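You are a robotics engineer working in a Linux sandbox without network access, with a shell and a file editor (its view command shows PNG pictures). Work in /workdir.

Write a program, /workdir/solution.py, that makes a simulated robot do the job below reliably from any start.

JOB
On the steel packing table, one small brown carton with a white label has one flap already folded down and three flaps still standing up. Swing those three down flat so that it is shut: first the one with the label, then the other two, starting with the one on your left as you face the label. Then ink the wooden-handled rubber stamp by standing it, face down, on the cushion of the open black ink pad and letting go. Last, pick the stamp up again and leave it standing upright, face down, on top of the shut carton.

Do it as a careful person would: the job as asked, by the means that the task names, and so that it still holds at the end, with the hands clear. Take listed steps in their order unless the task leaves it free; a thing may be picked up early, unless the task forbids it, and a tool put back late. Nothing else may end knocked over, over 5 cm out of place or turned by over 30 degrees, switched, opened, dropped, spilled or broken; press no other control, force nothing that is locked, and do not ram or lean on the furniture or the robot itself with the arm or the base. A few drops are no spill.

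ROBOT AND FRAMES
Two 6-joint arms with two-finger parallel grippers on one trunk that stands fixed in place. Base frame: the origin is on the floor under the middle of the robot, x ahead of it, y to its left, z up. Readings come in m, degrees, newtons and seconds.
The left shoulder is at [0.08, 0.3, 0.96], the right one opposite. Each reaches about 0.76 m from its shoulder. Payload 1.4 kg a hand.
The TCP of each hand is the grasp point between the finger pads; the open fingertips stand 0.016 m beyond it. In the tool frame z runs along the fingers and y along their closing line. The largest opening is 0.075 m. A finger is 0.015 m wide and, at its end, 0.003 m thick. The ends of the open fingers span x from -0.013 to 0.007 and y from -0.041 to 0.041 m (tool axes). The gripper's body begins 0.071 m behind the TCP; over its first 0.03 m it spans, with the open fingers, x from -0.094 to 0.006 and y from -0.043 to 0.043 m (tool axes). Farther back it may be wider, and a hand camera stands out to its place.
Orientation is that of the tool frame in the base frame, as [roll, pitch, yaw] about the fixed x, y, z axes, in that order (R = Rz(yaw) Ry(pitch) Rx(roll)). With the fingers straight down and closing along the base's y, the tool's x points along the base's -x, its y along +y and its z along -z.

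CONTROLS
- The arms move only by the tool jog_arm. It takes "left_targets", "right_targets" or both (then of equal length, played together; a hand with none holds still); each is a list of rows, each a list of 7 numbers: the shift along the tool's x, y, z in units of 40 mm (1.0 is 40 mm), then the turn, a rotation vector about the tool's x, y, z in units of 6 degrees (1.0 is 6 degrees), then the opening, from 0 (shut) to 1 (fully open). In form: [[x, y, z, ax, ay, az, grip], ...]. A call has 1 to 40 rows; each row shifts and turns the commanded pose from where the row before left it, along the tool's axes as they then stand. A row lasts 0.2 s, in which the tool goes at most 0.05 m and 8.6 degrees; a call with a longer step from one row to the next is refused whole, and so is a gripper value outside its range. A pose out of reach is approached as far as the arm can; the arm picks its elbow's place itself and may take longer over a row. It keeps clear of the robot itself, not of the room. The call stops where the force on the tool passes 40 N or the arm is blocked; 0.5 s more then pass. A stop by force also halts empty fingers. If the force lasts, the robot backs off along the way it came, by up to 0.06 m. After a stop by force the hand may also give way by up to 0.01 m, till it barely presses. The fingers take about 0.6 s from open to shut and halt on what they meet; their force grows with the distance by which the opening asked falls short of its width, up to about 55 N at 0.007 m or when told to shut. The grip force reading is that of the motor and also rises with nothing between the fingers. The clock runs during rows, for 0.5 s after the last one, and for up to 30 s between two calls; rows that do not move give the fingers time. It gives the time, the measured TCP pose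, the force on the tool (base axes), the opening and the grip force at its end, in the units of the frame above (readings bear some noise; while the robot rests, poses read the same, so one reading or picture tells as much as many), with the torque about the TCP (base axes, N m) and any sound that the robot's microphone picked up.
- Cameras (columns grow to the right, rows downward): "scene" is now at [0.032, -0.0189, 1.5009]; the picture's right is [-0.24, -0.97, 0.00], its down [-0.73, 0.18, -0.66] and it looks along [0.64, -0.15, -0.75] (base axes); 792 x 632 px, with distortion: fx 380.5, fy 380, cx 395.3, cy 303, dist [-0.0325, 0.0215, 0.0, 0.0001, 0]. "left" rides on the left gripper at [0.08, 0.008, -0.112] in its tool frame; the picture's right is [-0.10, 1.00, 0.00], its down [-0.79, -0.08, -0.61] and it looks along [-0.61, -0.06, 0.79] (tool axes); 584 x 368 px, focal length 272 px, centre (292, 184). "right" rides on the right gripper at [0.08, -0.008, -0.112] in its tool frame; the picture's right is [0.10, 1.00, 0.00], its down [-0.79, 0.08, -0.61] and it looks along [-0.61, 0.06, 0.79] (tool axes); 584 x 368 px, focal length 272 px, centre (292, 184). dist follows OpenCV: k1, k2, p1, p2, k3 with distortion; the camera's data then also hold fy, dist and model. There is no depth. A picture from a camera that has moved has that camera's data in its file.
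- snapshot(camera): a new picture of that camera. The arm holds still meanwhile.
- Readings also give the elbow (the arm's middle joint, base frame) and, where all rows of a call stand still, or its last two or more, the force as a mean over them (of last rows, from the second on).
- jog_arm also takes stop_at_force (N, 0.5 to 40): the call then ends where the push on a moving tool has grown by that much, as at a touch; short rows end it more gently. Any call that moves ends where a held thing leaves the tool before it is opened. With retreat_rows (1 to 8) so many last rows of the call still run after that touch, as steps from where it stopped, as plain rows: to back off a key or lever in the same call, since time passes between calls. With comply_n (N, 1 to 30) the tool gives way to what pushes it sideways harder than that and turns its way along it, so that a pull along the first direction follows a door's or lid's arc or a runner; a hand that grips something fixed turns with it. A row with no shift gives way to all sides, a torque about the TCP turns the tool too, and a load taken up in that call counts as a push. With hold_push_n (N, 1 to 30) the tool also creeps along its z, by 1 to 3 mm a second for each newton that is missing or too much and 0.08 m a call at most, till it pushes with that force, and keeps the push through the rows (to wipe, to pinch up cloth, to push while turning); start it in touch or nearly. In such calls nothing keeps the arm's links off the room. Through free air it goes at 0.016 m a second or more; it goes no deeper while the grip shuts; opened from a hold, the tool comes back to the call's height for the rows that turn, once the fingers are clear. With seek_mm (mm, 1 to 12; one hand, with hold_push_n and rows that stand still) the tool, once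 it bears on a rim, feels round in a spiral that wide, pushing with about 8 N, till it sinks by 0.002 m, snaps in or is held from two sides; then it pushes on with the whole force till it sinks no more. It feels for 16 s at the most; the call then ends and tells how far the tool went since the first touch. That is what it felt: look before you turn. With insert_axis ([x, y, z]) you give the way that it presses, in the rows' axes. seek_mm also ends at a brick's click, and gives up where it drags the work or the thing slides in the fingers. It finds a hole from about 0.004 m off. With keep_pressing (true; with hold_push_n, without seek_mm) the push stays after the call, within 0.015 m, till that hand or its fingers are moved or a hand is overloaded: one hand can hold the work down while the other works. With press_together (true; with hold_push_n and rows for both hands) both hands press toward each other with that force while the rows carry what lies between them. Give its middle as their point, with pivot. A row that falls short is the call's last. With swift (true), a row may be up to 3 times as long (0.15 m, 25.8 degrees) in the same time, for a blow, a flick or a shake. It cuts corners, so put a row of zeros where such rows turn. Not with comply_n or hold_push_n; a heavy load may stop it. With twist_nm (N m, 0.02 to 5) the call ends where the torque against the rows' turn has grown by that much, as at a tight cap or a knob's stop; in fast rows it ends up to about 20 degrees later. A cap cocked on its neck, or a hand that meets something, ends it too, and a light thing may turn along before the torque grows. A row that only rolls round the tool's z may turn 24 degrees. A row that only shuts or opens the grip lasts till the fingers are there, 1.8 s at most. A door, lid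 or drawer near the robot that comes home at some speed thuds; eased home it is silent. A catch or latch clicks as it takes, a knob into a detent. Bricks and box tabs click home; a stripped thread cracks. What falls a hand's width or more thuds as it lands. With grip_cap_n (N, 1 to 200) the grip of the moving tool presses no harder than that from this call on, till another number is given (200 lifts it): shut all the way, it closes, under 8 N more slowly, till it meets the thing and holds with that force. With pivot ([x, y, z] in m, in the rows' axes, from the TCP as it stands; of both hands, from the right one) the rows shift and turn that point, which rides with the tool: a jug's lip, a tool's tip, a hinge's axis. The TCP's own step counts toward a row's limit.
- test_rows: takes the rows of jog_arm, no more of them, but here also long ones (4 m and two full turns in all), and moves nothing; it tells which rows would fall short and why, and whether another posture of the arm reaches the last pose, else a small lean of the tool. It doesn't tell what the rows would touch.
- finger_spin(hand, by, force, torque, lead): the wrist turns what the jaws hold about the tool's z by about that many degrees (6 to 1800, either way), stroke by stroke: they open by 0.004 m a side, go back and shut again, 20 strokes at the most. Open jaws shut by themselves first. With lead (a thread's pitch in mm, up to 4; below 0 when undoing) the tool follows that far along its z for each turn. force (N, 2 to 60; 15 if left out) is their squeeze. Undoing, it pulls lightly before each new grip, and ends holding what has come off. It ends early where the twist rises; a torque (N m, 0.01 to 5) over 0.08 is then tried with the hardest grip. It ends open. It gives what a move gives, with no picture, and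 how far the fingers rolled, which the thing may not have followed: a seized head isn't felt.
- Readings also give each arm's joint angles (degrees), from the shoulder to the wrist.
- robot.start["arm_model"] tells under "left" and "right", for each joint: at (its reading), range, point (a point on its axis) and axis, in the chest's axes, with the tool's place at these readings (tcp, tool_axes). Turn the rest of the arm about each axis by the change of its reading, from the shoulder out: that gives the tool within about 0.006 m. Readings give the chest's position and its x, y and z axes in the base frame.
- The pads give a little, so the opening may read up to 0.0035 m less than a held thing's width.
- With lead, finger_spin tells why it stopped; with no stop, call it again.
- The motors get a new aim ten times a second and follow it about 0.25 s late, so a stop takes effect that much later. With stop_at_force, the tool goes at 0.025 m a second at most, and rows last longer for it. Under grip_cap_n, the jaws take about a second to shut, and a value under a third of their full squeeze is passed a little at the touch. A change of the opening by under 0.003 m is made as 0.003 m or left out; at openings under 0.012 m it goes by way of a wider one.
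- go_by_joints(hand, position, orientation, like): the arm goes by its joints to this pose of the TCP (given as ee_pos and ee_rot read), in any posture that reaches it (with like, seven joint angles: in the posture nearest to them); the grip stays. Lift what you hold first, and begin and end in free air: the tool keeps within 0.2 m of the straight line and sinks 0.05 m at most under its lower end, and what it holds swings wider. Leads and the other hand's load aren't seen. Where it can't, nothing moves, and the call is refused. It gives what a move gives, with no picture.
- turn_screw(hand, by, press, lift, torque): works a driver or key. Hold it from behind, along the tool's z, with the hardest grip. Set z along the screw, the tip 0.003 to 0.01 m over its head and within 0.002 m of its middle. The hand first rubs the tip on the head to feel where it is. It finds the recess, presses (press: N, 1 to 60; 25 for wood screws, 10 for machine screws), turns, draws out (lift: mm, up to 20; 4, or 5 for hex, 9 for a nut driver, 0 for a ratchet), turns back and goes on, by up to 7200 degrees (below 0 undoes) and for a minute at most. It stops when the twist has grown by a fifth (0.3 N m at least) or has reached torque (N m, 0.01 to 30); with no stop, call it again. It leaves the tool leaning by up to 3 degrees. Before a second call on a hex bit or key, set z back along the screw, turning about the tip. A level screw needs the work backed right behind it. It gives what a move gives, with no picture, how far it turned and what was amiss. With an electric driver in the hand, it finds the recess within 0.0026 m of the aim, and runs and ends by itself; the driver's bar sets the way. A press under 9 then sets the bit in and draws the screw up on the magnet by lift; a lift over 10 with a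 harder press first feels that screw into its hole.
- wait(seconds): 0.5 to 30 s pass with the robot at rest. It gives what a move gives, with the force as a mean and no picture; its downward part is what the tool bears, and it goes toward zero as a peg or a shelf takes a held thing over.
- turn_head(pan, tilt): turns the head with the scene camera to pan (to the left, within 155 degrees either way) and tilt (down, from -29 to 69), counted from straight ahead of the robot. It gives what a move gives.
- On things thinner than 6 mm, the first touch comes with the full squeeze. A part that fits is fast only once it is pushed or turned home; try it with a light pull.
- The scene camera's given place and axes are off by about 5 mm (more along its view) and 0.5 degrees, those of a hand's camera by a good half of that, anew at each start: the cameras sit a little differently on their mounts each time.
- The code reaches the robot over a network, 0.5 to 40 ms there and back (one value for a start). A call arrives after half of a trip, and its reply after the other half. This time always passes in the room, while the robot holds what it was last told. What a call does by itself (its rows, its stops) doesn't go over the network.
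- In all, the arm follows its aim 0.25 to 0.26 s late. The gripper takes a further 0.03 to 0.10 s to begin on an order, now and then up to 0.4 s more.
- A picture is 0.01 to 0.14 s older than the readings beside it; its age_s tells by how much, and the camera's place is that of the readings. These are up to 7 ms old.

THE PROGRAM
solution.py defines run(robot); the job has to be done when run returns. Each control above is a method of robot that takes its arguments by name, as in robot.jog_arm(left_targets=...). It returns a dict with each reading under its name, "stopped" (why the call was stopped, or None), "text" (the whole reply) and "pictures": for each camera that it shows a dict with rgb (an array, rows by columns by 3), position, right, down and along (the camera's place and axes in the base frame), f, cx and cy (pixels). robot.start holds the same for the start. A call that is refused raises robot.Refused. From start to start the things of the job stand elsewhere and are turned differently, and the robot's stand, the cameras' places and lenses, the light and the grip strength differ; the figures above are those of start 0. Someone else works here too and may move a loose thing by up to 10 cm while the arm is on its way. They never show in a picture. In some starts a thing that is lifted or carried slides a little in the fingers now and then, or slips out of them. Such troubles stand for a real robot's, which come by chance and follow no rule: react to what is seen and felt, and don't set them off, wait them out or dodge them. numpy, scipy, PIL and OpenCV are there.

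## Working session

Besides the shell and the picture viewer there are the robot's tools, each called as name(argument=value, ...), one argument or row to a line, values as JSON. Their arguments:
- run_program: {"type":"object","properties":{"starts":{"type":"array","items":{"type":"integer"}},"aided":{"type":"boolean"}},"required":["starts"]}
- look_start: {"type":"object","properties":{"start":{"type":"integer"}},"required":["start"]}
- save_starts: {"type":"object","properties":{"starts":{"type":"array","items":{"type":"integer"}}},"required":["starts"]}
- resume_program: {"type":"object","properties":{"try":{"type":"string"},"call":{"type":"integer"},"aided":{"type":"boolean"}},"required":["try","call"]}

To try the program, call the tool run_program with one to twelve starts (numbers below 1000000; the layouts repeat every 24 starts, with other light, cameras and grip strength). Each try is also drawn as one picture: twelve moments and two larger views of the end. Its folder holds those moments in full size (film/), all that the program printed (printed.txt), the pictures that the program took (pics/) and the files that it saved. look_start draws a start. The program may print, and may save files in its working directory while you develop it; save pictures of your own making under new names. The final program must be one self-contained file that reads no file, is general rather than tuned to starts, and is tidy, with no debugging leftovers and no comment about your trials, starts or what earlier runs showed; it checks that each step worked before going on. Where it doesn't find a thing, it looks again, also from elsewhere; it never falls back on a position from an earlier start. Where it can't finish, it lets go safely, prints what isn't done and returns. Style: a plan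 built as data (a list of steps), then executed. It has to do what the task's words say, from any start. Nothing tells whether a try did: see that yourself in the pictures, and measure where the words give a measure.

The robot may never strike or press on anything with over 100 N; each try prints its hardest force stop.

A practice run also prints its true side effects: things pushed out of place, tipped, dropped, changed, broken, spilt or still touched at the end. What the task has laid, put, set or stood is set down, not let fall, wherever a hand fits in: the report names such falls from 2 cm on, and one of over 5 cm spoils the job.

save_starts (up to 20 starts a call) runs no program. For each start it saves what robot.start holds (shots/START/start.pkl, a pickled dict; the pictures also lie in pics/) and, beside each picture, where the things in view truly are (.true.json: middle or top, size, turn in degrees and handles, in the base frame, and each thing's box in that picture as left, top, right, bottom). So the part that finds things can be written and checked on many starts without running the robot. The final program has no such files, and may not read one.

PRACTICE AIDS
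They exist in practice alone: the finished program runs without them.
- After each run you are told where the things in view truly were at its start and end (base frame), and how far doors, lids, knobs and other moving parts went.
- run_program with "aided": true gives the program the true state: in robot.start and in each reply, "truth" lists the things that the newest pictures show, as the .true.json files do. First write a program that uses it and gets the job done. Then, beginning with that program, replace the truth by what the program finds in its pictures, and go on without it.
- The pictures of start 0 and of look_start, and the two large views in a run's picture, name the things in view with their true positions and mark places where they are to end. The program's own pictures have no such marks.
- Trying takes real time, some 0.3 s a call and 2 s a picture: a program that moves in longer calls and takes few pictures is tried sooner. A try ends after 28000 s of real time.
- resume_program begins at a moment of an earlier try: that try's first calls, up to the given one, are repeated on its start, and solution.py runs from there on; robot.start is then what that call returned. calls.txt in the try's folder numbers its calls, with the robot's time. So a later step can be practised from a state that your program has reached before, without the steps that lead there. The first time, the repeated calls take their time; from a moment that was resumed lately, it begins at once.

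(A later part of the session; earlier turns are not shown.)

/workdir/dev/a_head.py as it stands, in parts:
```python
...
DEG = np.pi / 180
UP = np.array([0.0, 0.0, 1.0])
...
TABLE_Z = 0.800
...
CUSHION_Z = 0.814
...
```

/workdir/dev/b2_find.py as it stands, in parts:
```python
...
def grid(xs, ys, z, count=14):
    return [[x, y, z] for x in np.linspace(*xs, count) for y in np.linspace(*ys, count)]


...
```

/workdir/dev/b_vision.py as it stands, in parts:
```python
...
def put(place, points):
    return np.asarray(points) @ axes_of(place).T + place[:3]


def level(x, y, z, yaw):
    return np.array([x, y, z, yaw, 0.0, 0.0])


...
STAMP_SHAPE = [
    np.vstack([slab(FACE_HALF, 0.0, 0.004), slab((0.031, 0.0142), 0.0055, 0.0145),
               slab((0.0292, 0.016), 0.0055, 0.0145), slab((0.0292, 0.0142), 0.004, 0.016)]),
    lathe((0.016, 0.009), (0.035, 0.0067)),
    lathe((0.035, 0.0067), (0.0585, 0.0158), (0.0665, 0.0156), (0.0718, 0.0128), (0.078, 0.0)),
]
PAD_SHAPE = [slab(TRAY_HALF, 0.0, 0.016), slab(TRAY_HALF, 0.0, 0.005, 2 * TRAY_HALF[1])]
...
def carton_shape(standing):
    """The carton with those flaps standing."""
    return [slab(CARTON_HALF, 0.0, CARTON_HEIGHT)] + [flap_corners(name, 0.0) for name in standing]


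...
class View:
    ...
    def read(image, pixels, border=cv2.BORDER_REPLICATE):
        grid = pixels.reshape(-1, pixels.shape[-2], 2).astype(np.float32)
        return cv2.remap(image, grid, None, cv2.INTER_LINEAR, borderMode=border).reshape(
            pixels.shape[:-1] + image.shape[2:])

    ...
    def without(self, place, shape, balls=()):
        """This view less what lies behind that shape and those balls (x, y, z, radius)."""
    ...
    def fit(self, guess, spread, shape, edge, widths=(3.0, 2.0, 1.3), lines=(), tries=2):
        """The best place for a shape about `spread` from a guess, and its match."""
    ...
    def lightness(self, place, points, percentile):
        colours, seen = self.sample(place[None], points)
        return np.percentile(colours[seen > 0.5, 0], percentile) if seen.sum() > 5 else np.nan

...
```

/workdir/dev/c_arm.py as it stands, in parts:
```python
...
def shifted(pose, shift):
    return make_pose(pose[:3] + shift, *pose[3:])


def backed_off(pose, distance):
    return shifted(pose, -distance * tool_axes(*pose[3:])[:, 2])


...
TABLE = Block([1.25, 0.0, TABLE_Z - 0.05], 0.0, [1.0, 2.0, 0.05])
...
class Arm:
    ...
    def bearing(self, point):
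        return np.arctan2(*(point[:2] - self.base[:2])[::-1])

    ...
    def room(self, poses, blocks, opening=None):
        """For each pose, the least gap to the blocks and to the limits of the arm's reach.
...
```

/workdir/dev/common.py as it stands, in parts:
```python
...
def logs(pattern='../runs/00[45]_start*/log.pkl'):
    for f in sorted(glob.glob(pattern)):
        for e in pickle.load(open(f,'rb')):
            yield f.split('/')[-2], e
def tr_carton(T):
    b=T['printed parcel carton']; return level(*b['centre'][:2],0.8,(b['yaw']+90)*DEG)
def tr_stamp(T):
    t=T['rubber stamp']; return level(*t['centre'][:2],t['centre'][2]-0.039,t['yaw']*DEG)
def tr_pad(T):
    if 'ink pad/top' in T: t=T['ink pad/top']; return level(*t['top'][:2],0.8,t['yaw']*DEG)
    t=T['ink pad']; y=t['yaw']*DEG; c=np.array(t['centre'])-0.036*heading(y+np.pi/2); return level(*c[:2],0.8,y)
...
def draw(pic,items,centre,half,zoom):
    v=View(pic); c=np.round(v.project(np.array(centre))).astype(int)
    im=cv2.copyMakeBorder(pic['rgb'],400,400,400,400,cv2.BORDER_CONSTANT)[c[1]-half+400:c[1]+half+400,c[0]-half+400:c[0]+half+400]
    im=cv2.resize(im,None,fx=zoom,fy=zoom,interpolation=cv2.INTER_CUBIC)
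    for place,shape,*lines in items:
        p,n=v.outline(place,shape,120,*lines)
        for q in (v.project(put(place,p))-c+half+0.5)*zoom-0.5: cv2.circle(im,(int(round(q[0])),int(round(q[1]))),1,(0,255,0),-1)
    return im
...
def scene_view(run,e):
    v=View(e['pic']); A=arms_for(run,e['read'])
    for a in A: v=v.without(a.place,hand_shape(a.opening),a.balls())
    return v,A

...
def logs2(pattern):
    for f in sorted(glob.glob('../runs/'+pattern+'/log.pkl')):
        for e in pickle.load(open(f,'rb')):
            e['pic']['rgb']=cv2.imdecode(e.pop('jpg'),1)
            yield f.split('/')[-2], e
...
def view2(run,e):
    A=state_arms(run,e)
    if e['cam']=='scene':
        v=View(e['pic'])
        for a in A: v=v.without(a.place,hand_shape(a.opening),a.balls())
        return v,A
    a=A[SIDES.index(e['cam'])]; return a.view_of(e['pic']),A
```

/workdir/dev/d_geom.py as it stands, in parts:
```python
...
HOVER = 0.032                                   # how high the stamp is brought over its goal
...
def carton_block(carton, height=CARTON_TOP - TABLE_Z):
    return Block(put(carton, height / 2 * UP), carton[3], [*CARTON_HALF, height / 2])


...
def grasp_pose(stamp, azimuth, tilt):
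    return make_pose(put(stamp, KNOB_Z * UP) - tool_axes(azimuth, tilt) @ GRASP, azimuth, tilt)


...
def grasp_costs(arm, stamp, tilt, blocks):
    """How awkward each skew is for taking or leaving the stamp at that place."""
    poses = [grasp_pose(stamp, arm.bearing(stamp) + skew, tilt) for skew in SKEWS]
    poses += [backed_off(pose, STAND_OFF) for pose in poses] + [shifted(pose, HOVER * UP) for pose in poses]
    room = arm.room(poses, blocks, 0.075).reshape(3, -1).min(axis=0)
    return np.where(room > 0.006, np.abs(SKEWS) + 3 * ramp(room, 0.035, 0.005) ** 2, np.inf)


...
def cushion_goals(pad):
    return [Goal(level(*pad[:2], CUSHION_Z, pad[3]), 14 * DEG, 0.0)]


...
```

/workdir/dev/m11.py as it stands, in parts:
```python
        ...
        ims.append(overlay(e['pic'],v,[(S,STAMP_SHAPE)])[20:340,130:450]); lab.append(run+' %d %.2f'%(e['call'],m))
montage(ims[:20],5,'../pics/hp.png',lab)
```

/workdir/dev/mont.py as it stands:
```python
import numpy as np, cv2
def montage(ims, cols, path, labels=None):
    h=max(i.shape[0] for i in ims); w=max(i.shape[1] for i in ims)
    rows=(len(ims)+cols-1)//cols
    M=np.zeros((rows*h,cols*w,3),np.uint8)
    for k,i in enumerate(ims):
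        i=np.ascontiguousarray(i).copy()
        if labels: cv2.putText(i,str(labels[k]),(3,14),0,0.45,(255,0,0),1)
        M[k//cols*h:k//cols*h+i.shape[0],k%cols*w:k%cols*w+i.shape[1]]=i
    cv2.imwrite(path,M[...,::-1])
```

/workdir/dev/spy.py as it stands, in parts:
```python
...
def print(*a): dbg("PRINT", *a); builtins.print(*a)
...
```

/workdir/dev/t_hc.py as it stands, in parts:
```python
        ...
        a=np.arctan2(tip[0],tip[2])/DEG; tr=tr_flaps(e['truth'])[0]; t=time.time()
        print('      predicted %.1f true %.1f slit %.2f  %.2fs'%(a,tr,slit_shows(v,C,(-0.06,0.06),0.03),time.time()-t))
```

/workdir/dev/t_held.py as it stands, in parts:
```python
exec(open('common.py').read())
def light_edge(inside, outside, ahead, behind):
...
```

run_program(
  starts=[6,8,9,11,12,13],
  aided=true,
)

```text
start 6: the program ran to its end; ended at 235 s after 145 calls; force stops 0; side effects: none; picture: runs/008_start6/film.png
truly, at the start (base frame, m): printed parcel carton front flap middle [0.485, 0.011, 1.048], turned to -1.7 degrees (shut 90.0, open -10.0); printed parcel carton left flap middle [0.579, 0.103, 1.049], turned to -0.0 degrees (shut 90.0, open -10.0); printed parcel carton right flap middle [0.587, -0.074, 1.049], turned to -1.0 degrees (shut 90.0, open -10.0); rubber stamp middle [0.531, 0.316, 0.839], turned -23.0 degrees; ink pad top [0.673, 0.268, 0.814], turned -72.0 degrees; printed parcel carton middle [0.583, 0.015, 0.901], turned -88.0 degrees; snack catalogue middle [0.471, 0.479, 0.802], turned -85.0 degrees; snack catalogue middle [0.471, 0.482, 0.807], turned -87.0 degrees; snack catalogue middle [0.471, 0.485, 0.811], turned -88.0 degrees; ink pad middle [0.708, 0.279, 0.808], turned -72.0 degrees; long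 parcel carton middle [0.489, -0.651, 0.901], turned -85.0 degrees; printed parcel carton back flap middle [0.63, 0.017, 0.999], turned to 90.0 degrees (shut 90.0, open -10.0)
truly, at the end (base frame, m): printed parcel carton front flap middle [0.536, 0.013, 0.998], turned to 91.4 degrees (shut 90.0, open -10.0); printed parcel carton left flap middle [0.582, 0.056, 1.002], turned to 90.2 degrees (shut 90.0, open -10.0); printed parcel carton right flap middle [0.585, -0.026, 1.004], turned to 88.1 degrees (shut 90.0, open -10.0); rubber stamp middle [0.581, 0.068, 1.042], turned -94.0 degrees; ink pad top [0.674, 0.268, 0.814], turned -72.0 degrees; printed parcel carton middle [0.583, 0.015, 0.901], turned -88.0 degrees; long parcel carton front flap middle [0.379, -0.66, 1.047], turned to -10.0 degrees (shut 90.0, open -10.0); long parcel carton left flap middle [0.482, -0.564, 1.049], turned to 1.4 degrees (shut 90.0, open -10.0); snack catalogue middle [0.471, 0.485, 0.811], turned -88.0 degrees; snack catalogue middle [0.471, 0.482, 0.807], turned -87.0 degrees; long parcel carton middle [0.489, -0.651, 0.901], turned -85.0 degrees; snack catalogue middle [0.471, 0.479, 0.802], turned -85.0 degrees; long parcel carton back flap middle [0.598, -0.642, 1.048], turned to -7.0 degrees (shut 90.0, open -10.0); chocolate bar middle [0.43, 0.84, 0.807], turned 0.0 degrees
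truly, parts that move: printed parcel carton front flap turns from 90 (shut) to -10 (open) degrees: -1.7 at the start, -1.7 to 91.4 on the way, 91.4 at the end; printed parcel carton left flap turns from 90 (shut) to -10 (open) degrees: -0 at the start, -0 to 90.2 on the way, 90.2 at the end; printed parcel carton right flap turns from 90 (shut) to -10 (open) degrees: -1 at the start, -1 to 88.2 on the way, 88.1 at the end; printed parcel carton back flap turns from 90 (shut) to -10 (open) degrees: 90 at the start, 90 to 90.3 on the way, 90.3 at the end; long parcel carton left flap turns from 90 (shut) to -10 (open) degrees: 1.4 at the start, 1.4 to 1.4 on the way, 1.4 at the end; long parcel carton back flap turns from 90 (shut) to -10 (open) degrees: -7 at the start, -7 to -7 on the way, -7 at the end; rice cracker case front flap turns from 90 (shut) to -10 (open) degrees: 97.2 at the start, 97.2 to 97.2 on the way, 97.2 at the end; rice cracker case left flap turns from 90 (shut) to -10 (open) degrees: -43.9 at the start, -43.9 to -43.9 on the way, -43.9 at the end
The carton is shut and the inked stamp stands on it.

start 8: the program ran to its end; ended at 159 s after 68 calls; force stops 0; side effects: none; picture: runs/008_start8/film.png
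truly, at the start (base frame, m): printed parcel carton front flap middle [0.518, 0.02, 1.048], turned to -1.7 degrees (shut 90.0, open -10.0); printed parcel carton left flap middle [0.612, 0.112, 1.049], turned to -0.0 degrees (shut 90.0, open -10.0); printed parcel carton right flap middle [0.62, -0.065, 1.049], turned to -1.0 degrees (shut 90.0, open -10.0); rubber stamp middle [0.533, 0.32, 0.839], turned 53.0 degrees; ink pad top [0.755, 0.303, 0.814], turned -110.0 degrees; printed parcel carton middle [0.616, 0.024, 0.901], turned -88.0 degrees; snack catalogue middle [0.504, 0.488, 0.802], turned -85.0 degrees; snack catalogue middle [0.504, 0.491, 0.807], turned -87.0 degrees; snack catalogue middle [0.504, 0.494, 0.811], turned -88.0 degrees; ink pad middle [0.789, 0.291, 0.808], turned -110.0 degrees; printed parcel carton back flap middle [0.663, 0.026, 0.999], turned to 90.0 degrees (shut 90.0, open -10.0); long parcel carton left flap middle [0.582, -0.664, 1.049], turned to 1.4 degrees (shut 90.0, open -10.0)
truly, at the end (base frame, m): printed parcel carton front flap middle [0.569, 0.022, 0.996], turned to 92.8 degrees (shut 90.0, open -10.0); printed parcel carton left flap middle [0.614, 0.065, 1.002], turned to 90.2 degrees (shut 90.0, open -10.0); printed parcel carton right flap middle [0.618, -0.017, 1.003], turned to 88.2 degrees (shut 90.0, open -10.0); rubber stamp middle [0.533, 0.32, 0.839], turned 53.0 degrees; ink pad top [0.755, 0.303, 0.814], turned -110.0 degrees; printed parcel carton middle [0.616, 0.024, 0.901], turned -88.0 degrees; long parcel carton front flap middle [0.479, -0.76, 1.047], turned to -10.0 degrees (shut 90.0, open -10.0); snack catalogue middle [0.504, 0.494, 0.811], turned -88.0 degrees; snack catalogue middle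 [0.504, 0.491, 0.807], turned -87.0 degrees; snack catalogue middle [0.504, 0.488, 0.802], turned -85.0 degrees; long parcel carton left flap middle [0.582, -0.664, 1.049], turned to 1.4 degrees (shut 90.0, open -10.0); chocolate bar middle [0.53, 0.74, 0.807], turned 0.0 degrees
truly, parts that move: printed parcel carton front flap turns from 90 (shut) to -10 (open) degrees: -1.7 at the start, -1.7 to 92.8 on the way, 92.8 at the end; printed parcel carton left flap turns from 90 (shut) to -10 (open) degrees: -0 at the start, -0 to 90.2 on the way, 90.2 at the end; printed parcel carton right flap turns from 90 (shut) to -10 (open) degrees: -1 at the start, -1 to 88.2 on the way, 88.2 at the end; printed parcel carton back flap turns from 90 (shut) to -10 (open) degrees: 90 at the start, 90 to 90.2 on the way, 90.2 at the end; long parcel carton left flap turns from 90 (shut) to -10 (open) degrees: 1.4 at the start, 1.4 to 1.4 on the way, 1.4 at the end; long parcel carton front flap turns from 90 (shut) to -10 (open) degrees: -10 at the start, -10 to -10 on the way, -10 at the end; rice cracker case front flap turns from 90 (shut) to -10 (open) degrees: 97.2 at the start, 97.2 to 97.2 on the way, 97.2 at the end
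stand the stamp on the ink pad's cushion: no hand can bring the stamp there
stand the stamp on the ink pad's cushion: no hand can bring the stamp there
stand the stamp on the ink pad's cushion: no hand can bring the stamp there
stand the stamp on the ink pad's cushion: no hand can bring the stamp there
stand the stamp on the ink pad's cushion: no hand can bring the stamp there
Not done: stand the stamp on the ink pad's cushion; stand the stamp on the carton

start 9: the program ran to its end; ended at 268 s after 117 calls; force stops 0; side effects: none; picture: runs/008_start9/film.png
truly, at the start (base frame, m): printed parcel carton front flap middle [0.468, -0.043, 1.048], turned to -1.7 degrees (shut 90.0, open -10.0); printed parcel carton left flap middle [0.562, 0.049, 1.049], turned to -0.0 degrees (shut 90.0, open -10.0); printed parcel carton right flap middle [0.57, -0.128, 1.049], turned to -1.0 degrees (shut 90.0, open -10.0); rubber stamp middle [0.399, 0.264, 0.839], turned -106.0 degrees; ink pad top [0.629, 0.234, 0.814], turned 151.0 degrees; printed parcel carton middle [0.566, -0.039, 0.901], turned -88.0 degrees; snack catalogue middle [0.454, 0.426, 0.802], turned -85.0 degrees; snack catalogue middle [0.454, 0.429, 0.807], turned -87.0 degrees; snack catalogue middle [0.454, 0.432, 0.811], turned -88.0 degrees; ink pad middle [0.612, 0.202, 0.808], turned 151.0 degrees; printed parcel carton back flap middle [0.613, -0.037, 0.999], turned to 90.0 degrees (shut 90.0, open -10.0); long parcel carton left flap middle [0.532, -0.664, 1.049], turned to 1.4 degrees (shut 90.0, open -10.0)
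truly, at the end (base frame, m): printed parcel carton front flap middle [0.519, -0.041, 0.996], turned to 93.2 degrees (shut 90.0, open -10.0); printed parcel carton left flap middle [0.565, 0.002, 1.002], turned to 90.2 degrees (shut 90.0, open -10.0); printed parcel carton right flap middle [0.568, -0.08, 1.003], turned to 88.2 degrees (shut 90.0, open -10.0); rubber stamp middle [0.626, 0.227, 0.853], turned -26.0 degrees; ink pad top [0.629, 0.234, 0.814], turned 151.0 degrees; printed parcel carton middle [0.566, -0.039, 0.901], turned -88.0 degrees; long parcel carton front flap middle [0.429, -0.76, 1.047], turned to -10.0 degrees (shut 90.0, open -10.0); snack catalogue middle [0.454, 0.432, 0.811], turned -88.0 degrees; snack catalogue middle [0.454, 0.429, 0.807], turned -87.0 degrees; snack catalogue middle [0.454, 0.426, 0.802], turned -85.0 degrees; long parcel carton left flap middle [0.532, -0.664, 1.049], turned to 1.4 degrees (shut 90.0, open -10.0); chocolate bar middle [0.48, 0.74, 0.807], turned 0.0 degrees; long parcel carton middle [0.539, -0.751, 0.901], turned -85.0 degrees
truly, parts that move: printed parcel carton front flap turns from 90 (shut) to -10 (open) degrees: -1.7 at the start, -1.7 to 93.2 on the way, 93.2 at the end; printed parcel carton left flap turns from 90 (shut) to -10 (open) degrees: -0 at the start, -0 to 90.2 on the way, 90.2 at the end; printed parcel carton right flap turns from 90 (shut) to -10 (open) degrees: -1 at the start, -1 to 88.3 on the way, 88.2 at the end; printed parcel carton back flap turns from 90 (shut) to -10 (open) degrees: 90 at the start, 90 to 90.2 on the way, 90.2 at the end; long parcel carton left flap turns from 90 (shut) to -10 (open) degrees: 1.4 at the start, 1.4 to 1.4 on the way, 1.4 at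 the end; long parcel carton front flap turns from 90 (shut) to -10 (open) degrees: -10 at the start, -10 to -10 on the way, -10 at the end; rice cracker case front flap turns from 90 (shut) to -10 (open) degrees: 97.2 at the start, 97.2 to 97.2 on the way, 97.2 at the end; half packed parcel carton front flap turns from 90 (shut) to -10 (open) degrees: -2.2 at the start, -2.2 to -2.2 on the way, -2.2 at the end
stand the stamp on the carton: the stamp has moved
stand the stamp on the carton: the stamp has moved
stand the stamp on the carton: the stamp has moved
stand the stamp on the carton: the stamp has moved
stand the stamp on the carton: the stamp has moved
Not done: stand the stamp on the carton

start 11: the program ran to its end; ended at 272 s after 155 calls; force stops 0; side effects: none; picture: runs/008_start11/film.png
truly, at the start (base frame, m): printed parcel carton front flap middle [0.468, -0.098, 1.048], turned to -1.7 degrees (shut 90.0, open -10.0); printed parcel carton left flap middle [0.562, -0.006, 1.049], turned to -0.0 degrees (shut 90.0, open -10.0); printed parcel carton right flap middle [0.57, -0.183, 1.049], turned to -1.0 degrees (shut 90.0, open -10.0); rubber stamp middle [0.42, 0.221, 0.839], turned 38.0 degrees; ink pad top [0.637, 0.166, 0.814], turned -48.0 degrees; printed parcel carton middle [0.566, -0.094, 0.901], turned -88.0 degrees; snack catalogue middle [0.454, 0.377, 0.811], turned -88.0 degrees; snack catalogue middle [0.454, 0.374, 0.807], turned -87.0 degrees; snack catalogue middle [0.454, 0.371, 0.802], turned -85.0 degrees; ink pad middle [0.664, 0.19, 0.808], turned -48.0 degrees; printed parcel carton back flap middle [0.613, -0.092, 0.999], turned to 90.0 degrees (shut 90.0, open -10.0); long parcel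 carton left flap middle [0.532, -0.564, 1.049], turned to 1.4 degrees (shut 90.0, open -10.0); long parcel carton middle [0.539, -0.651, 0.901], turned -85.0 degrees; long parcel carton front flap middle [0.429, -0.66, 1.047], turned to -10.0 degrees (shut 90.0, open -10.0)
truly, at the end (base frame, m): printed parcel carton front flap middle [0.519, -0.096, 0.995], turned to 94.6 degrees (shut 90.0, open -10.0); printed parcel carton left flap middle [0.565, -0.053, 1.002], turned to 90.2 degrees (shut 90.0, open -10.0); printed parcel carton right flap middle [0.568, -0.135, 1.003], turned to 88.2 degrees (shut 90.0, open -10.0); rubber stamp middle [0.518, -0.046, 1.042], turned -68.0 degrees; ink pad top [0.637, 0.166, 0.814], turned -48.0 degrees; printed parcel carton middle [0.566, -0.094, 0.901], turned -88.0 degrees; long parcel carton front flap middle [0.429, -0.66, 1.047], turned to -10.0 degrees (shut 90.0, open -10.0); long parcel carton left flap middle [0.532, -0.564, 1.049], turned to 1.4 degrees (shut 90.0, open -10.0); snack catalogue middle [0.454, 0.377, 0.811], turned -88.0 degrees; snack catalogue middle [0.454, 0.374, 0.807], turned -87.0 degrees; snack catalogue middle [0.454, 0.371, 0.802], turned -85.0 degrees; long parcel carton middle [0.539, -0.651, 0.901], turned -85.0 degrees; long parcel carton right flap middle [0.547, -0.739, 1.049], turned to 0.0 degrees (shut 90.0, open -10.0); chocolate bar middle [0.48, 0.84, 0.807], turned 0.0 degrees
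truly, parts that move: printed parcel carton front flap turns from 90 (shut) to -10 (open) degrees: -1.7 at the start, -1.7 to 94.6 on the way, 94.6 at the end; printed parcel carton left flap turns from 90 (shut) to -10 (open) degrees: -0 at the start, -0 to 90.3 on the way, 90.2 at the end; printed parcel carton right flap turns from 90 (shut) to -10 (open) degrees: -1 at the start, -1 to 88.3 on the way, 88.2 at the end; printed parcel carton back flap turns from 90 (shut) to -10 (open) degrees: 90 at the start, 90 to 90.3 on the way, 90.3 at the end; long parcel carton left flap turns from 90 (shut) to -10 (open) degrees: 1.4 at the start, 1.4 to 1.4 on the way, 1.4 at the end; long parcel carton front flap turns from 90 (shut) to -10 (open) degrees: -10 at the start, -10 to -10 on the way, -10 at the end; long parcel carton right flap turns from 90 (shut) to -10 (open) degrees: 0 at the start, 0 to 0 on the way, 0 at the end; rice cracker case front flap turns from 90 (shut) to -10 (open) degrees: 97.2 at the start, 97.2 to 97.2 on the way, 97.2 at the end
stand the stamp on the ink pad's cushion: the ink pad has moved
The carton is shut and the inked stamp stands on it.

start 12: the program ran to its end; ended at 251 s after 156 calls; force stops 0; side effects: none; picture: runs/008_start12/film.png
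truly, at the start (base frame, m): printed parcel carton front flap middle [0.518, -0.006, 1.048], turned to -1.7 degrees (shut 90.0, open -10.0); printed parcel carton left flap middle [0.612, 0.086, 1.049], turned to -0.0 degrees (shut 90.0, open -10.0); printed parcel carton right flap middle [0.62, -0.091, 1.049], turned to -1.0 degrees (shut 90.0, open -10.0); rubber stamp middle [0.467, 0.294, 0.839], turned -6.0 degrees; ink pad top [0.627, 0.175, 0.814], turned -38.0 degrees; printed parcel carton middle [0.616, -0.002, 0.901], turned -88.0 degrees; snack catalogue middle [0.504, 0.462, 0.802], turned -85.0 degrees; snack catalogue middle [0.504, 0.465, 0.807], turned -87.0 degrees; snack catalogue middle [0.504, 0.468, 0.811], turned -88.0 degrees; ink pad middle [0.649, 0.203, 0.808], turned -38.0 degrees; long parcel carton left flap middle [0.582, -0.614, 1.049], turned to 1.4 degrees (shut 90.0, open -10.0); printed parcel carton back flap middle [0.663, 0.0, 0.999], turned to 90.0 degrees (shut 90.0, open -10.0); long parcel carton middle [0.589, -0.701, 0.901], turned -85.0 degrees
truly, at the end (base frame, m): printed parcel carton front flap middle [0.569, -0.004, 0.995], turned to 93.9 degrees (shut 90.0, open -10.0); printed parcel carton left flap middle [0.614, 0.039, 1.002], turned to 90.2 degrees (shut 90.0, open -10.0); printed parcel carton right flap middle [0.618, -0.043, 1.003], turned to 88.2 degrees (shut 90.0, open -10.0); rubber stamp middle [0.567, 0.041, 1.042], turned -57.0 degrees; ink pad top [0.627, 0.175, 0.814], turned -38.0 degrees; printed parcel carton middle [0.616, -0.002, 0.901], turned -88.0 degrees; long parcel carton front flap middle [0.479, -0.71, 1.047], turned to -10.0 degrees (shut 90.0, open -10.0); snack catalogue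 middle [0.504, 0.468, 0.811], turned -88.0 degrees; snack catalogue middle [0.504, 0.465, 0.807], turned -87.0 degrees; snack catalogue middle [0.504, 0.462, 0.802], turned -85.0 degrees; long parcel carton left flap middle [0.582, -0.614, 1.049], turned to 1.4 degrees (shut 90.0, open -10.0); long parcel carton middle [0.589, -0.701, 0.901], turned -85.0 degrees
truly, parts that move: printed parcel carton front flap turns from 90 (shut) to -10 (open) degrees: -1.7 at the start, -1.7 to 93.9 on the way, 93.9 at the end; printed parcel carton left flap turns from 90 (shut) to -10 (open) degrees: -0 at the start, -0 to 90.2 on the way, 90.2 at the end; printed parcel carton right flap turns from 90 (shut) to -10 (open) degrees: -1 at the start, -1 to 88.2 on the way, 88.2 at the end; long parcel carton left flap turns from 90 (shut) to -10 (open) degrees: 1.4 at the start, 1.4 to 1.4 on the way, 1.4 at the end; printed parcel carton back flap turns from 90 (shut) to -10 (open) degrees: 90 at the start, 90 to 90.3 on the way, 90.3 at the end; rice cracker case front flap turns from 90 (shut) to -10 (open) degrees: 97.2 at the start, 97.2 to 97.2 on the way, 97.2 at the end; long parcel carton front flap turns from 90 (shut) to -10 (open) degrees: -10 at the start, -10 to -10 on the way, -10 at the end
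The carton is shut and the inked stamp stands on it.

start 13: the program ran to its end; ended at 241 s after 143 calls; force stops 0; side effects: none; picture: runs/008_start13/film.png
truly, at the start (base frame, m): printed parcel carton front flap middle [0.468, 0.028, 1.048], turned to -1.7 degrees (shut 90.0, open -10.0); printed parcel carton left flap middle [0.562, 0.12, 1.049], turned to -0.0 degrees (shut 90.0, open -10.0); printed parcel carton right flap middle [0.57, -0.057, 1.049], turned to -1.0 degrees (shut 90.0, open -10.0); rubber stamp middle [0.413, 0.196, 0.839], turned -131.0 degrees; ink pad top [0.619, 0.223, 0.814], turned 79.0 degrees; printed parcel carton middle [0.566, 0.032, 0.901], turned -88.0 degrees; snack catalogue middle [0.454, 0.496, 0.802], turned -85.0 degrees; snack catalogue middle [0.454, 0.499, 0.807], turned -87.0 degrees; snack catalogue middle [0.454, 0.502, 0.811], turned -88.0 degrees; ink pad middle [0.583, 0.23, 0.808], turned 79.0 degrees; printed parcel carton back flap middle [0.613, 0.034, 0.999], turned to 90.0 degrees (shut 90.0, open -10.0); long parcel carton left flap middle [0.532, -0.614, 1.049], turned to 1.4 degrees (shut 90.0, open -10.0); long parcel carton middle [0.539, -0.701, 0.901], turned -85.0 degrees
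truly, at the end (base frame, m): printed parcel carton front flap middle [0.519, 0.03, 0.997], turned to 91.7 degrees (shut 90.0, open -10.0); printed parcel carton left flap middle [0.565, 0.073, 1.002], turned to 90.2 degrees (shut 90.0, open -10.0); printed parcel carton right flap middle [0.568, -0.009, 1.004], turned to 88.1 degrees (shut 90.0, open -10.0); rubber stamp middle [0.566, 0.083, 1.042], turned -118.0 degrees; ink pad top [0.619, 0.223, 0.814], turned 79.0 degrees; printed parcel carton middle [0.566, 0.032, 0.901], turned -88.0 degrees; long parcel carton front flap middle [0.429, -0.71, 1.047], turned to -10.0 degrees (shut 90.0, open -10.0); snack catalogue middle [0.454, 0.502, 0.811], turned -88.0 degrees; snack catalogue middle [0.454, 0.499, 0.807], turned -87.0 degrees; snack catalogue middle [0.454, 0.496, 0.802], turned -85.0 degrees; long parcel carton left flap middle [0.532, -0.614, 1.049], turned to 1.4 degrees (shut 90.0, open -10.0); long parcel carton middle [0.539, -0.701, 0.901], turned -85.0 degrees; chocolate bar middle [0.48, 0.79, 0.807], turned 0.0 degrees; long parcel carton right flap middle [0.547, -0.789, 1.049], turned to 0.0 degrees (shut 90.0, open -10.0)
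truly, parts that move: printed parcel carton front flap turns from 90 (shut) to -10 (open) degrees: -1.7 at the start, -1.7 to 91.7 on the way, 91.7 at the end; printed parcel carton left flap turns from 90 (shut) to -10 (open) degrees: -0 at the start, -0 to 90.2 on the way, 90.2 at the end; printed parcel carton right flap turns from 90 (shut) to -10 (open) degrees: -1 at the start, -1 to 88.3 on the way, 88.1 at the end; printed parcel carton back flap turns from 90 (shut) to -10 (open) degrees: 90 at the start, 90 to 90.2 on the way, 90.2 at the end; long parcel carton left flap turns from 90 (shut) to -10 (open) degrees: 1.4 at the start, 1.4 to 1.4 on the way, 1.4 at the end; long parcel carton front flap turns from 90 (shut) to -10 (open) degrees: -10 at the start, -10 to -10 on the way, -10 at the end; long parcel carton right flap turns from 90 (shut) to -10 (open) degrees: 0 at the start, 0 to 0 on the way, 0 at the end; rice cracker case front flap turns from 90 (shut) to -10 (open) degrees: 97.2 at the start, 97.2 to 97.2 on the way, 97.2 at the end
The carton is shut and the inked stamp stands on it.
```

```bash
cd /workdir; for s in 6 8 9 11 12 13; do echo "== $s"; grep -E "kept|!!!|PRINT|choose_grasp|choose_release|set_stamp_down|find_stamp|fit_stamp|END|sink.*off" runs/008_start$s/out.txt | cut -c1-170 | awk '!(/kept 0.8/)' | uniq | head -24; done
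```

```text
== 6
  [63] find_stamp [6 3 0] 2 (19s)
  [63] choose_grasp left skew 45 tilt 45
  [82] choose_release [0.682 0.271 0.814] skew 0 askew -2
  [96] sink off [ 8 -1] True z 0.873 knob-read(tool) [ 0 -1 -2] yaw -73 tilt 2 open 0.0294 lag [ 8 -1  9] true margin 7 (5s)
  [99] set_stamp_down [ 0.682  0.268  0.814 -1.274  0.     0.   ] tilt 0 aimed [8 0] true margin 7 (13s)
  [101] find_stamp [6 2 0] -1 margin 9 true margin 7
  [102] find_stamp [7 2 0] -1 margin 9 true margin 7
  [102] choose_grasp left skew 0 tilt 60
  [117] choose_release [0.591 0.064 1.003] skew 0 askew 83
  [140] sink off [-2  2] True z 1.061 knob-read(tool) [ 6  3 -3] yaw -94 tilt 2 open 0.0294 lag [ 1 -1  8] true margin -145 (7s)
  [143] set_stamp_down [ 0.581  0.068  1.003 -1.641  0.     0.   ] tilt 0 aimed [0 8]  (22s)
  [145] fit_stamp m 0.61 moved [-7  5  0] -1 err [1 3 0] -1 rel.pad [-7  0]
PRINT The carton is shut and the inked stamp stands on it.
END [91.4, 90.2, 88.1] ([0.581, 0.068, 1.042], 0) calls 145 real 254 s
== 8
  [64] find_stamp [1 7 0] -2 (17s)
PRINT stand the stamp on the ink pad's cushion: no hand can bring the stamp there
  [65] find_stamp [1 7 0] -2 (8s)
PRINT stand the stamp on the ink pad's cushion: no hand can bring the stamp there
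  [66] find_stamp [1 7 0] -2 (4s)
PRINT stand the stamp on the ink pad's cushion: no hand can bring the stamp there
  [67] find_stamp [1 7 0] -2 (10s)
PRINT stand the stamp on the ink pad's cushion: no hand can bring the stamp there
  [68] find_stamp [1 7 0] -2 (8s)
PRINT stand the stamp on the ink pad's cushion: no hand can bring the stamp there
PRINT Not done: stand the stamp on the ink pad's cushion; stand the stamp on the carton
END [92.8, 90.2, 88.2] ([0.533, 0.32, 0.839], 0) calls 68 real 243 s
== 9
  [60] find_stamp [-2  1  0] -4 (14s)
  [60] choose_grasp left skew -80 tilt 40
  [77] choose_release [0.627 0.235 0.814] skew 0 askew 2
  [92] sink off [7 0] True z 0.873 knob-read(tool) [  1   0 -10] yaw -26 tilt 0 open 0.0289 lag [ 7 -2  9] true margin 6 (6s)
  [95] set_stamp_down [ 0.626  0.227  0.814 -0.454  0.     0.   ] tilt 0 aimed [-3 -7] true margin 6 (12s)
  [97] find_stamp [-3  3  0] 4 margin 6 true margin 6 (3s)
  [98] find_stamp [-2  3  0] 6 margin 6 true margin 6 (4s)
  [98] choose_grasp left skew 0 tilt 60
  [100] kept 0.58 stamp
PRINT stand the stamp on the carton: the stamp has moved
  [102] find_stamp [-2  3  0] 6 margin 6 true margin 6
  [102] choose_grasp left skew 0 tilt 60
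  [104] kept 0.60 stamp
PRINT stand the stamp on the carton: the stamp has moved
  [106] find_stamp [-2  3  0] 6 margin 6 true margin 6
  [106] choose_grasp left skew 0 tilt 60
  [108] kept 0.58 stamp
PRINT stand the stamp on the carton: the stamp has moved
  [110] find_stamp [-3  3  0] 6 margin 5 true margin 6
  [110] choose_grasp left skew 0 tilt 60
  [112] kept 0.57 stamp
PRINT stand the stamp on the carton: the stamp has moved
  [114] find_stamp [-3  3  0] 5 margin 6 true margin 6
  [114] choose_grasp left skew 0 tilt 60
== 11
  [64] find_stamp [-11   0   0] -2 (18s)
  [64] choose_grasp left skew 75 tilt 40
  [66] kept 0.74 stamp
  [68] kept 0.52 pad
PRINT stand the stamp on the ink pad's cushion: the ink pad has moved
  [71] find_stamp [-11   0   0] -2 (7s)
  [71] choose_grasp left skew 60 tilt 40
  [89] choose_release [0.625 0.168 0.814] skew -20 askew 4
  [105] sink off [ 6 -2] True z 0.876 knob-read(tool) [  0  -3 -12] yaw -42 tilt 1 open 0.0288 lag [ 6 -3  9] true margin 6 (6s)
  [108] set_stamp_down [ 0.637  0.177  0.814 -0.733  0.     0.   ] tilt 0 aimed [ 0 11] true margin 5 (16s)
  [110] find_stamp [-10   2   0] 6 margin 1 true margin 5 (5s)
  [111] find_stamp [-10   3   0] 6 margin 1 true margin 5
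  [111] choose_grasp left skew 0 tilt 60
  [127] choose_release [ 0.511 -0.049  1.003] skew 0 askew -74
  [150] sink off [-2  1] True z 1.062 knob-read(tool) [  2  -3 -10] yaw -68 tilt 2 open 0.0290 lag [ 1 -2  9] true margin -224 (8s)
  [153] set_stamp_down [ 0.518 -0.046  1.003 -1.187  0.     0.   ] tilt 0 aimed [4 6]  (19s)
  [155] fit_stamp m 0.56 moved [-3  5  0] 2 err [-12   3   0] -1 rel.pad [-1  1]
PRINT The carton is shut and the inked stamp stands on it.
END [94.6, 90.2, 88.2] ([0.518, -0.046, 1.042], 0) calls 155 real 303 s
== 12
  [9] kept 0.90 carton
  [77] find_stamp [ 8 -2  0] 6 (13s)
  [77] choose_grasp left skew 5 tilt 40
  [94] choose_release [0.636 0.174 0.814] skew -20 askew -1
  [109] sink off [ 7 -3] True z 0.872 knob-read(tool) [  0   2 -11] yaw -42 tilt 1 open 0.0290 lag [ 9 -4  9] true margin 3 (5s)
  [112] set_stamp_down [ 0.637  0.182  0.814 -0.733  0.     0.   ] tilt 0 aimed [10  7] true margin 2 (12s)
  [114] find_stamp [ 8 -3  0] 3 margin 6 true margin 2 (5s)
  [115] find_stamp [ 8 -2  0] 1 margin 5 true margin 2 (3s)
  [115] choose_grasp left skew 0 tilt 60
  [130] choose_release [0.579 0.04  1.003] skew 0 askew -57
  [151] sink off [-2  0] True z 1.063 knob-read(tool) [  1   0 -14] yaw -57 tilt 2 open 0.0288 lag [ 3 -4  9] true margin -136 (7s)
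  [154] set_stamp_down [ 0.567  0.041  1.003 -0.995  0.     0.   ] tilt 0 aimed [3 0]  (16s)
  [156] fit_stamp m 0.68 moved [-5  0  0] -4 err [ 5 -1  0] -1 rel.pad [-5  0]
PRINT The carton is shut and the inked stamp stands on it.
END [93.9, 90.2, 88.2] ([0.567, 0.041, 1.042], 0) calls 156 real 296 s
== 13
  [58] find_stamp [8 5 0] -2 (13s)
  [58] choose_grasp left skew -10 tilt 40
  [76] choose_release [0.626 0.231 0.814] skew 10 askew -6
  [93] sink off [9 0] True z 0.874 knob-read(tool) [ 2 -1 -6] yaw -103 tilt 0 open 0.0293 lag [11 -4  9] true margin 8 (5s)
  [96] set_stamp_down [ 0.625  0.219  0.814 -1.798  0.     0.   ] tilt 0 aimed [ 6 -4] true margin 8 (13s)
  [98] find_stamp [10  6  0] -4 margin 3 true margin 8 (4s)
  [99] find_stamp [10  6  0] -4 margin 3 true margin 8 (4s)
  [99] choose_grasp left skew 0 tilt 55
  [118] choose_release [0.579 0.084 1.003] skew 0 askew 58
  [138] sink off [-2  1] True z 1.056 knob-read(tool) [ -3   0 -11] yaw -118 tilt 3 open 0.0289 lag [3 0 8] true margin -132 (8s)
  [141] set_stamp_down [ 0.566  0.083  1.003 -2.059  0.     0.   ] tilt 0 aimed [1 6]  (17s)
  [143] fit_stamp m 0.63 moved [-8  4  0] 2 err [3 6 0] -1 rel.pad [-4 -1]
PRINT The carton is shut and the inked stamp stands on it.
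END [91.7, 90.2, 88.1] ([0.566, 0.083, 1.042], 0) calls 143 real 280 s
```

```bash
cd /workdir/dev; cat > m12.py <<'E'
exec(open('common.py').read())
ims=[];lab=[]
want={'008_start9':[98,100],'008_start11':[64,66,68]}
for run,e in logs2('008*'):
    if e['call'] in want.get(run,[]):
        v,A=view2(run,e); st=e['state']; s=st['stamp'] if st['stamp'] is not None else tr_stamp(e['truth']); P=st['pad'] if st['pad'] is not None else tr_pad(e['truth'])
        im=e['pic']['rgb'].copy()
        ims.append(draw(e['pic'],[],put(P,[-0.0,0,0.03]),80,2.5)); lab.append(run+' %d'%e['call'])
        im[v.open<0.5,2]=140
        ims.append(draw(dict(e['pic'],rgb=im),[(s,STAMP_SHAPE),(P,PAD_SHAPE)],put(P,[0,0,0.03]),80,2.5)); lab.append('')
montage(ims[:12],4,'../pics/hp.png',lab)
for run,e in logs2('008_start8'):
    if e['call']==65:
        v,A=view2(run,e); st=e['state']; print(st['pad'],st['stamp'],[a.offset for a in A])
        a=A[0]; B=[TABLE,carton_block(st['carton'])]; g=cushion_goals(st['pad'])[0]
        for tilt in range(20,81,5):
            p=grasp_pose(g.place,a.bearing(g.place),tilt*DEG); P=[p,backed_off(p,.07),shifted(p,HOVER*UP)]
            print(tilt,a.room(P,[],0.075).round(3),a.room(P,B,0.075).round(3),np.isfinite(grasp_costs(a,g.place,tilt*DEG,B)).sum(),np.isfinite(grasp_costs(a,st['stamp'],tilt*DEG,B)).sum())
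E
python m12.py
```

```text
[0.82144427 0.28777669 0.8        1.21092518 0.         0.        ] [0.53368318 0.32694895 0.8        0.88408504 0.         0.        ] [array([-0.00145277,  0.00404366,  0.00099908]), array([-0.00101694,  0.00283056,  0.        ])]
20 [-0.198 -0.192 -0.206] [-0.198 -0.192 -0.206] 0 33
25 [-0.177 -0.165 -0.185] [-0.177 -0.165 -0.185] 0 33
30 [-0.156 -0.138 -0.164] [-0.156 -0.138 -0.164] 0 33
35 [-0.136 -0.111 -0.143] [-0.136 -0.111 -0.143] 0 33
40 [-0.116 -0.085 -0.123] [-0.116 -0.085 -0.123] 0 33
45 [-0.096 -0.059 -0.103] [-0.096 -0.059 -0.103] 0 32
50 [-0.078 -0.035 -0.084] [-0.078 -0.035 -0.084] 0 32
55 [-0.06  -0.011 -0.066] [-0.06  -0.011 -0.066] 0 31
60 [-0.044  0.01  -0.049] [-0.044  0.01  -0.049] 0 30
65 [-0.03   0.029 -0.034] [-0.03   0.029 -0.034] 0 30
70 [-0.017  0.046 -0.02 ] [-0.017  0.035 -0.02 ] 0 0
75 [-0.007  0.06  -0.009] [-0.007  0.017 -0.009] 0 0
80 [0.001 0.07  0.   ] [-0.012 -0.     0.   ] 0 0
```

View /workdir/pics/hp.png

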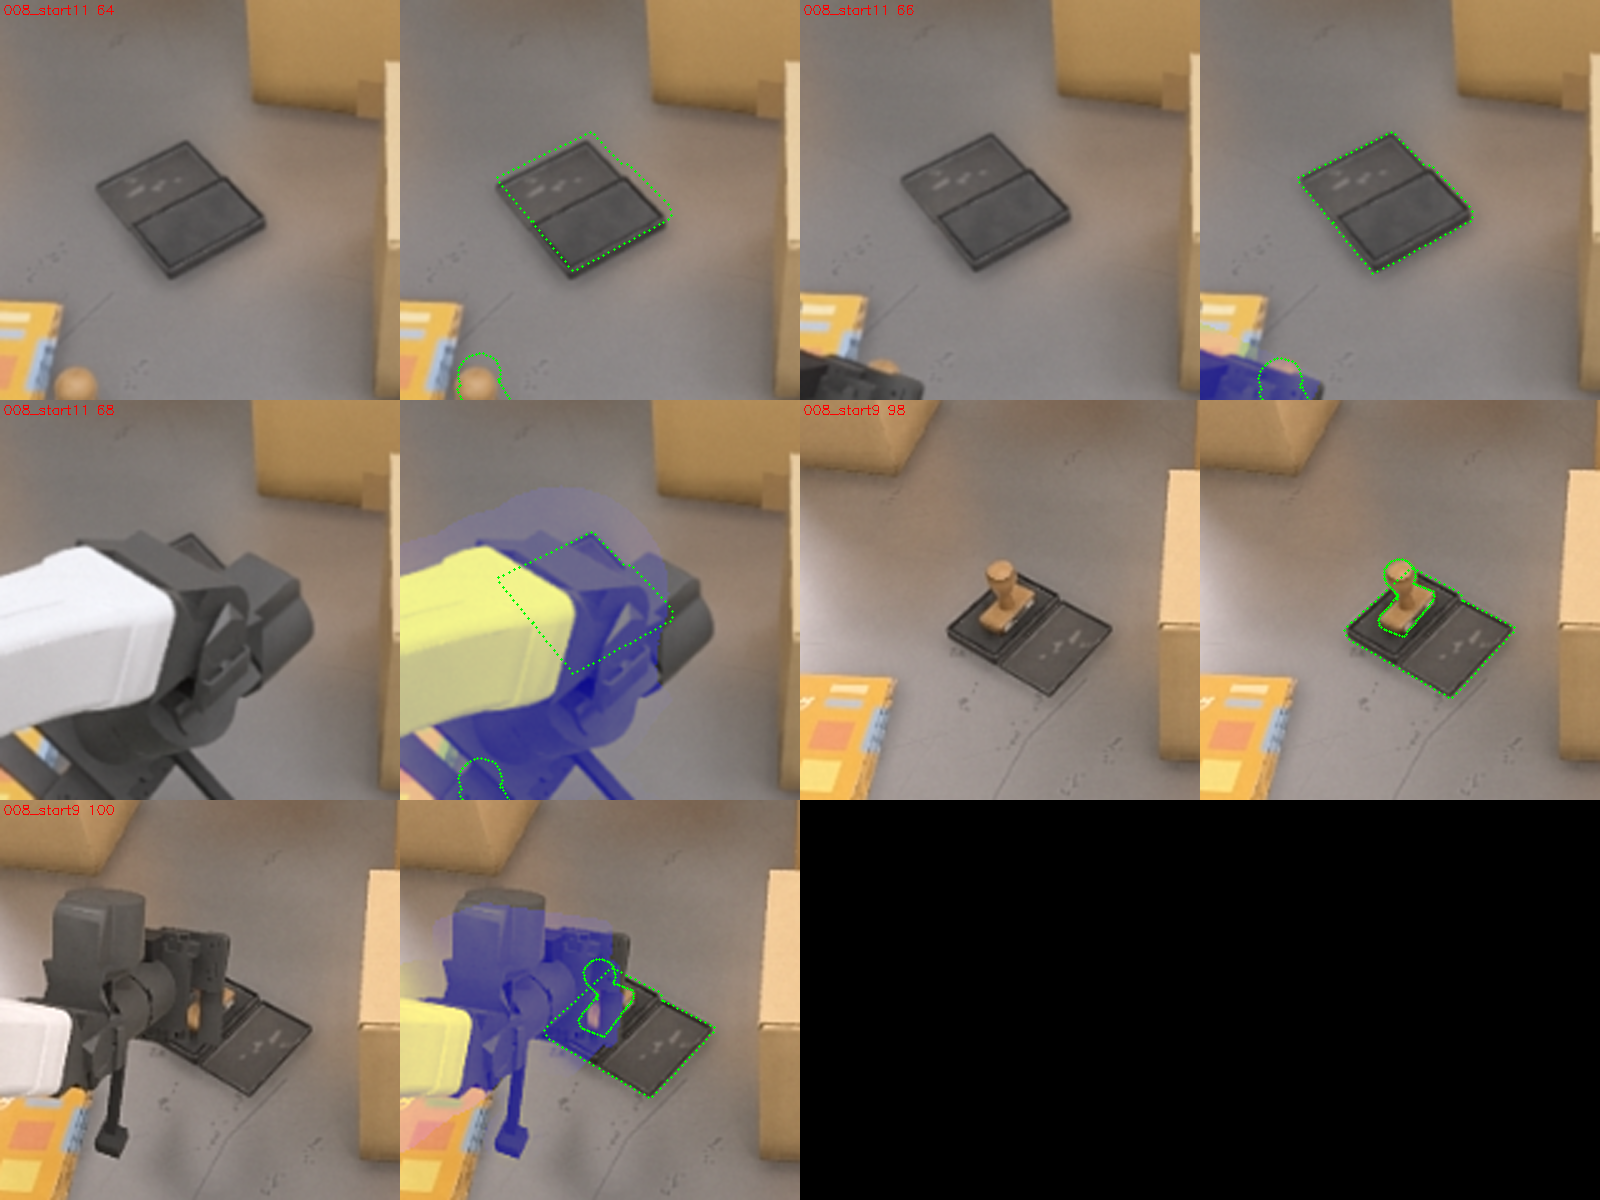

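```bash
cd /workdir/dev; cat > m13.py <<'E'
exec(open('common.py').read())
ims=[];lab=[]
def stats(v,place):
    o=[]
    for pts in (grid((-0.04, 0.04), (0.052, 0.092), 0.003),grid((-0.04, 0.04), (-0.02, 0.02), CUSHION_Z - TABLE_Z)):
        o.append([round(float(v.lightness(place,pts,p)),2) for p in (10,50,90,97)])
    return o
def one(name,pic,v,T):
    t=tr_pad(T); P,m=v.fit(t,[0.008,0.008,0,3*DEG,0,0],PAD_SHAPE,black_edge,(4,2.5,1.8,1.3))
    F,mf=v.fit(level(*put(P,[0,0.072,0]),P[3]+np.pi),[0.005,0.005,0,3*DEG,0,0],PAD_SHAPE,black_edge,(2.5,1.8,1.3))
    s=stats(v,P); print(name,'%.2f %.2f'%(m,mf),'lid-cushion',np.round(np.subtract(*s),2),'lid',s[0])
    ims.append(draw(pic,[],put(P,[0,0.036,0.0]),40,4)); lab.append(name)
seen=set()
for run,e in logs2('00[78]*'):
    if e['label']=='locate' and e['state']['upright']==[] and run not in seen:
        seen.add(run); v,A=view2(run,e); one(run,e['pic'],v.without(e['state']['carton'],carton_shape([])),e['truth'])
for run,e in logs('../runs/00[45]*/log.pkl'):
    if e['label']=='right99':
        v,A=scene_view(run,e); one(run,e['pic'],v.without(tr_carton(e['truth']),carton_shape([])),e['truth'])
montage(ims,5,'../pics/hp.png',lab)
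E
python m13.py
```

```text
007_start5 0.69 0.51 lid-cushion [0.08 0.06 0.1  0.15] lid [4.68, 4.7, 4.78, 4.86]
007_start7 0.64 0.52 lid-cushion [0.09 0.09 0.11 0.17] lid [4.71, 4.76, 4.82, 4.92]
008_start11 0.60 0.48 lid-cushion [0.06 0.07 0.13 0.17] lid [4.58, 4.63, 4.72, 4.78]
008_start12 0.66 0.50 lid-cushion [0.21 0.2  0.22 0.28] lid [4.81, 4.84, 4.92, 5.01]
008_start13 0.60 0.43 lid-cushion [0.17 0.12 0.13 0.18] lid [4.6, 4.65, 4.71, 4.78]
008_start6 0.67 0.62 lid-cushion [0.01 0.   0.03 0.14] lid [4.46, 4.49, 4.57, 4.7]
008_start8 0.63 0.49 lid-cushion [-0.1  -0.09 -0.04  0.  ] lid [4.54, 4.57, 4.65, 4.71]
008_start9 0.67 0.48 lid-cushion [0.11 0.1  0.12 0.22] lid [4.59, 4.62, 4.68, 4.79]
005_start0 0.72 0.64 lid-cushion [0.13 0.16 0.17 0.22] lid [4.73, 4.8, 4.85, 4.93]
005_start1 0.53 0.54 lid-cushion [0.16 0.19 0.19 0.23] lid [4.57, 4.65, 4.73, 4.8]
005_start10 0.64 0.46 lid-cushion [0.02 0.08 0.11 0.18] lid [4.46, 4.55, 4.63, 4.72]
005_start19 0.61 0.47 lid-cushion [0.03 0.04 0.07 0.13] lid [4.73, 4.77, 4.82, 4.89]
005_start22 0.65 0.51 lid-cushion [0.06 0.07 0.11 0.18] lid [4.55, 4.59, 4.67, 4.77]
005_start3 0.56 0.49 lid-cushion [0.04 0.07 0.14 0.2 ] lid [4.47, 4.54, 4.64, 4.7]
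```

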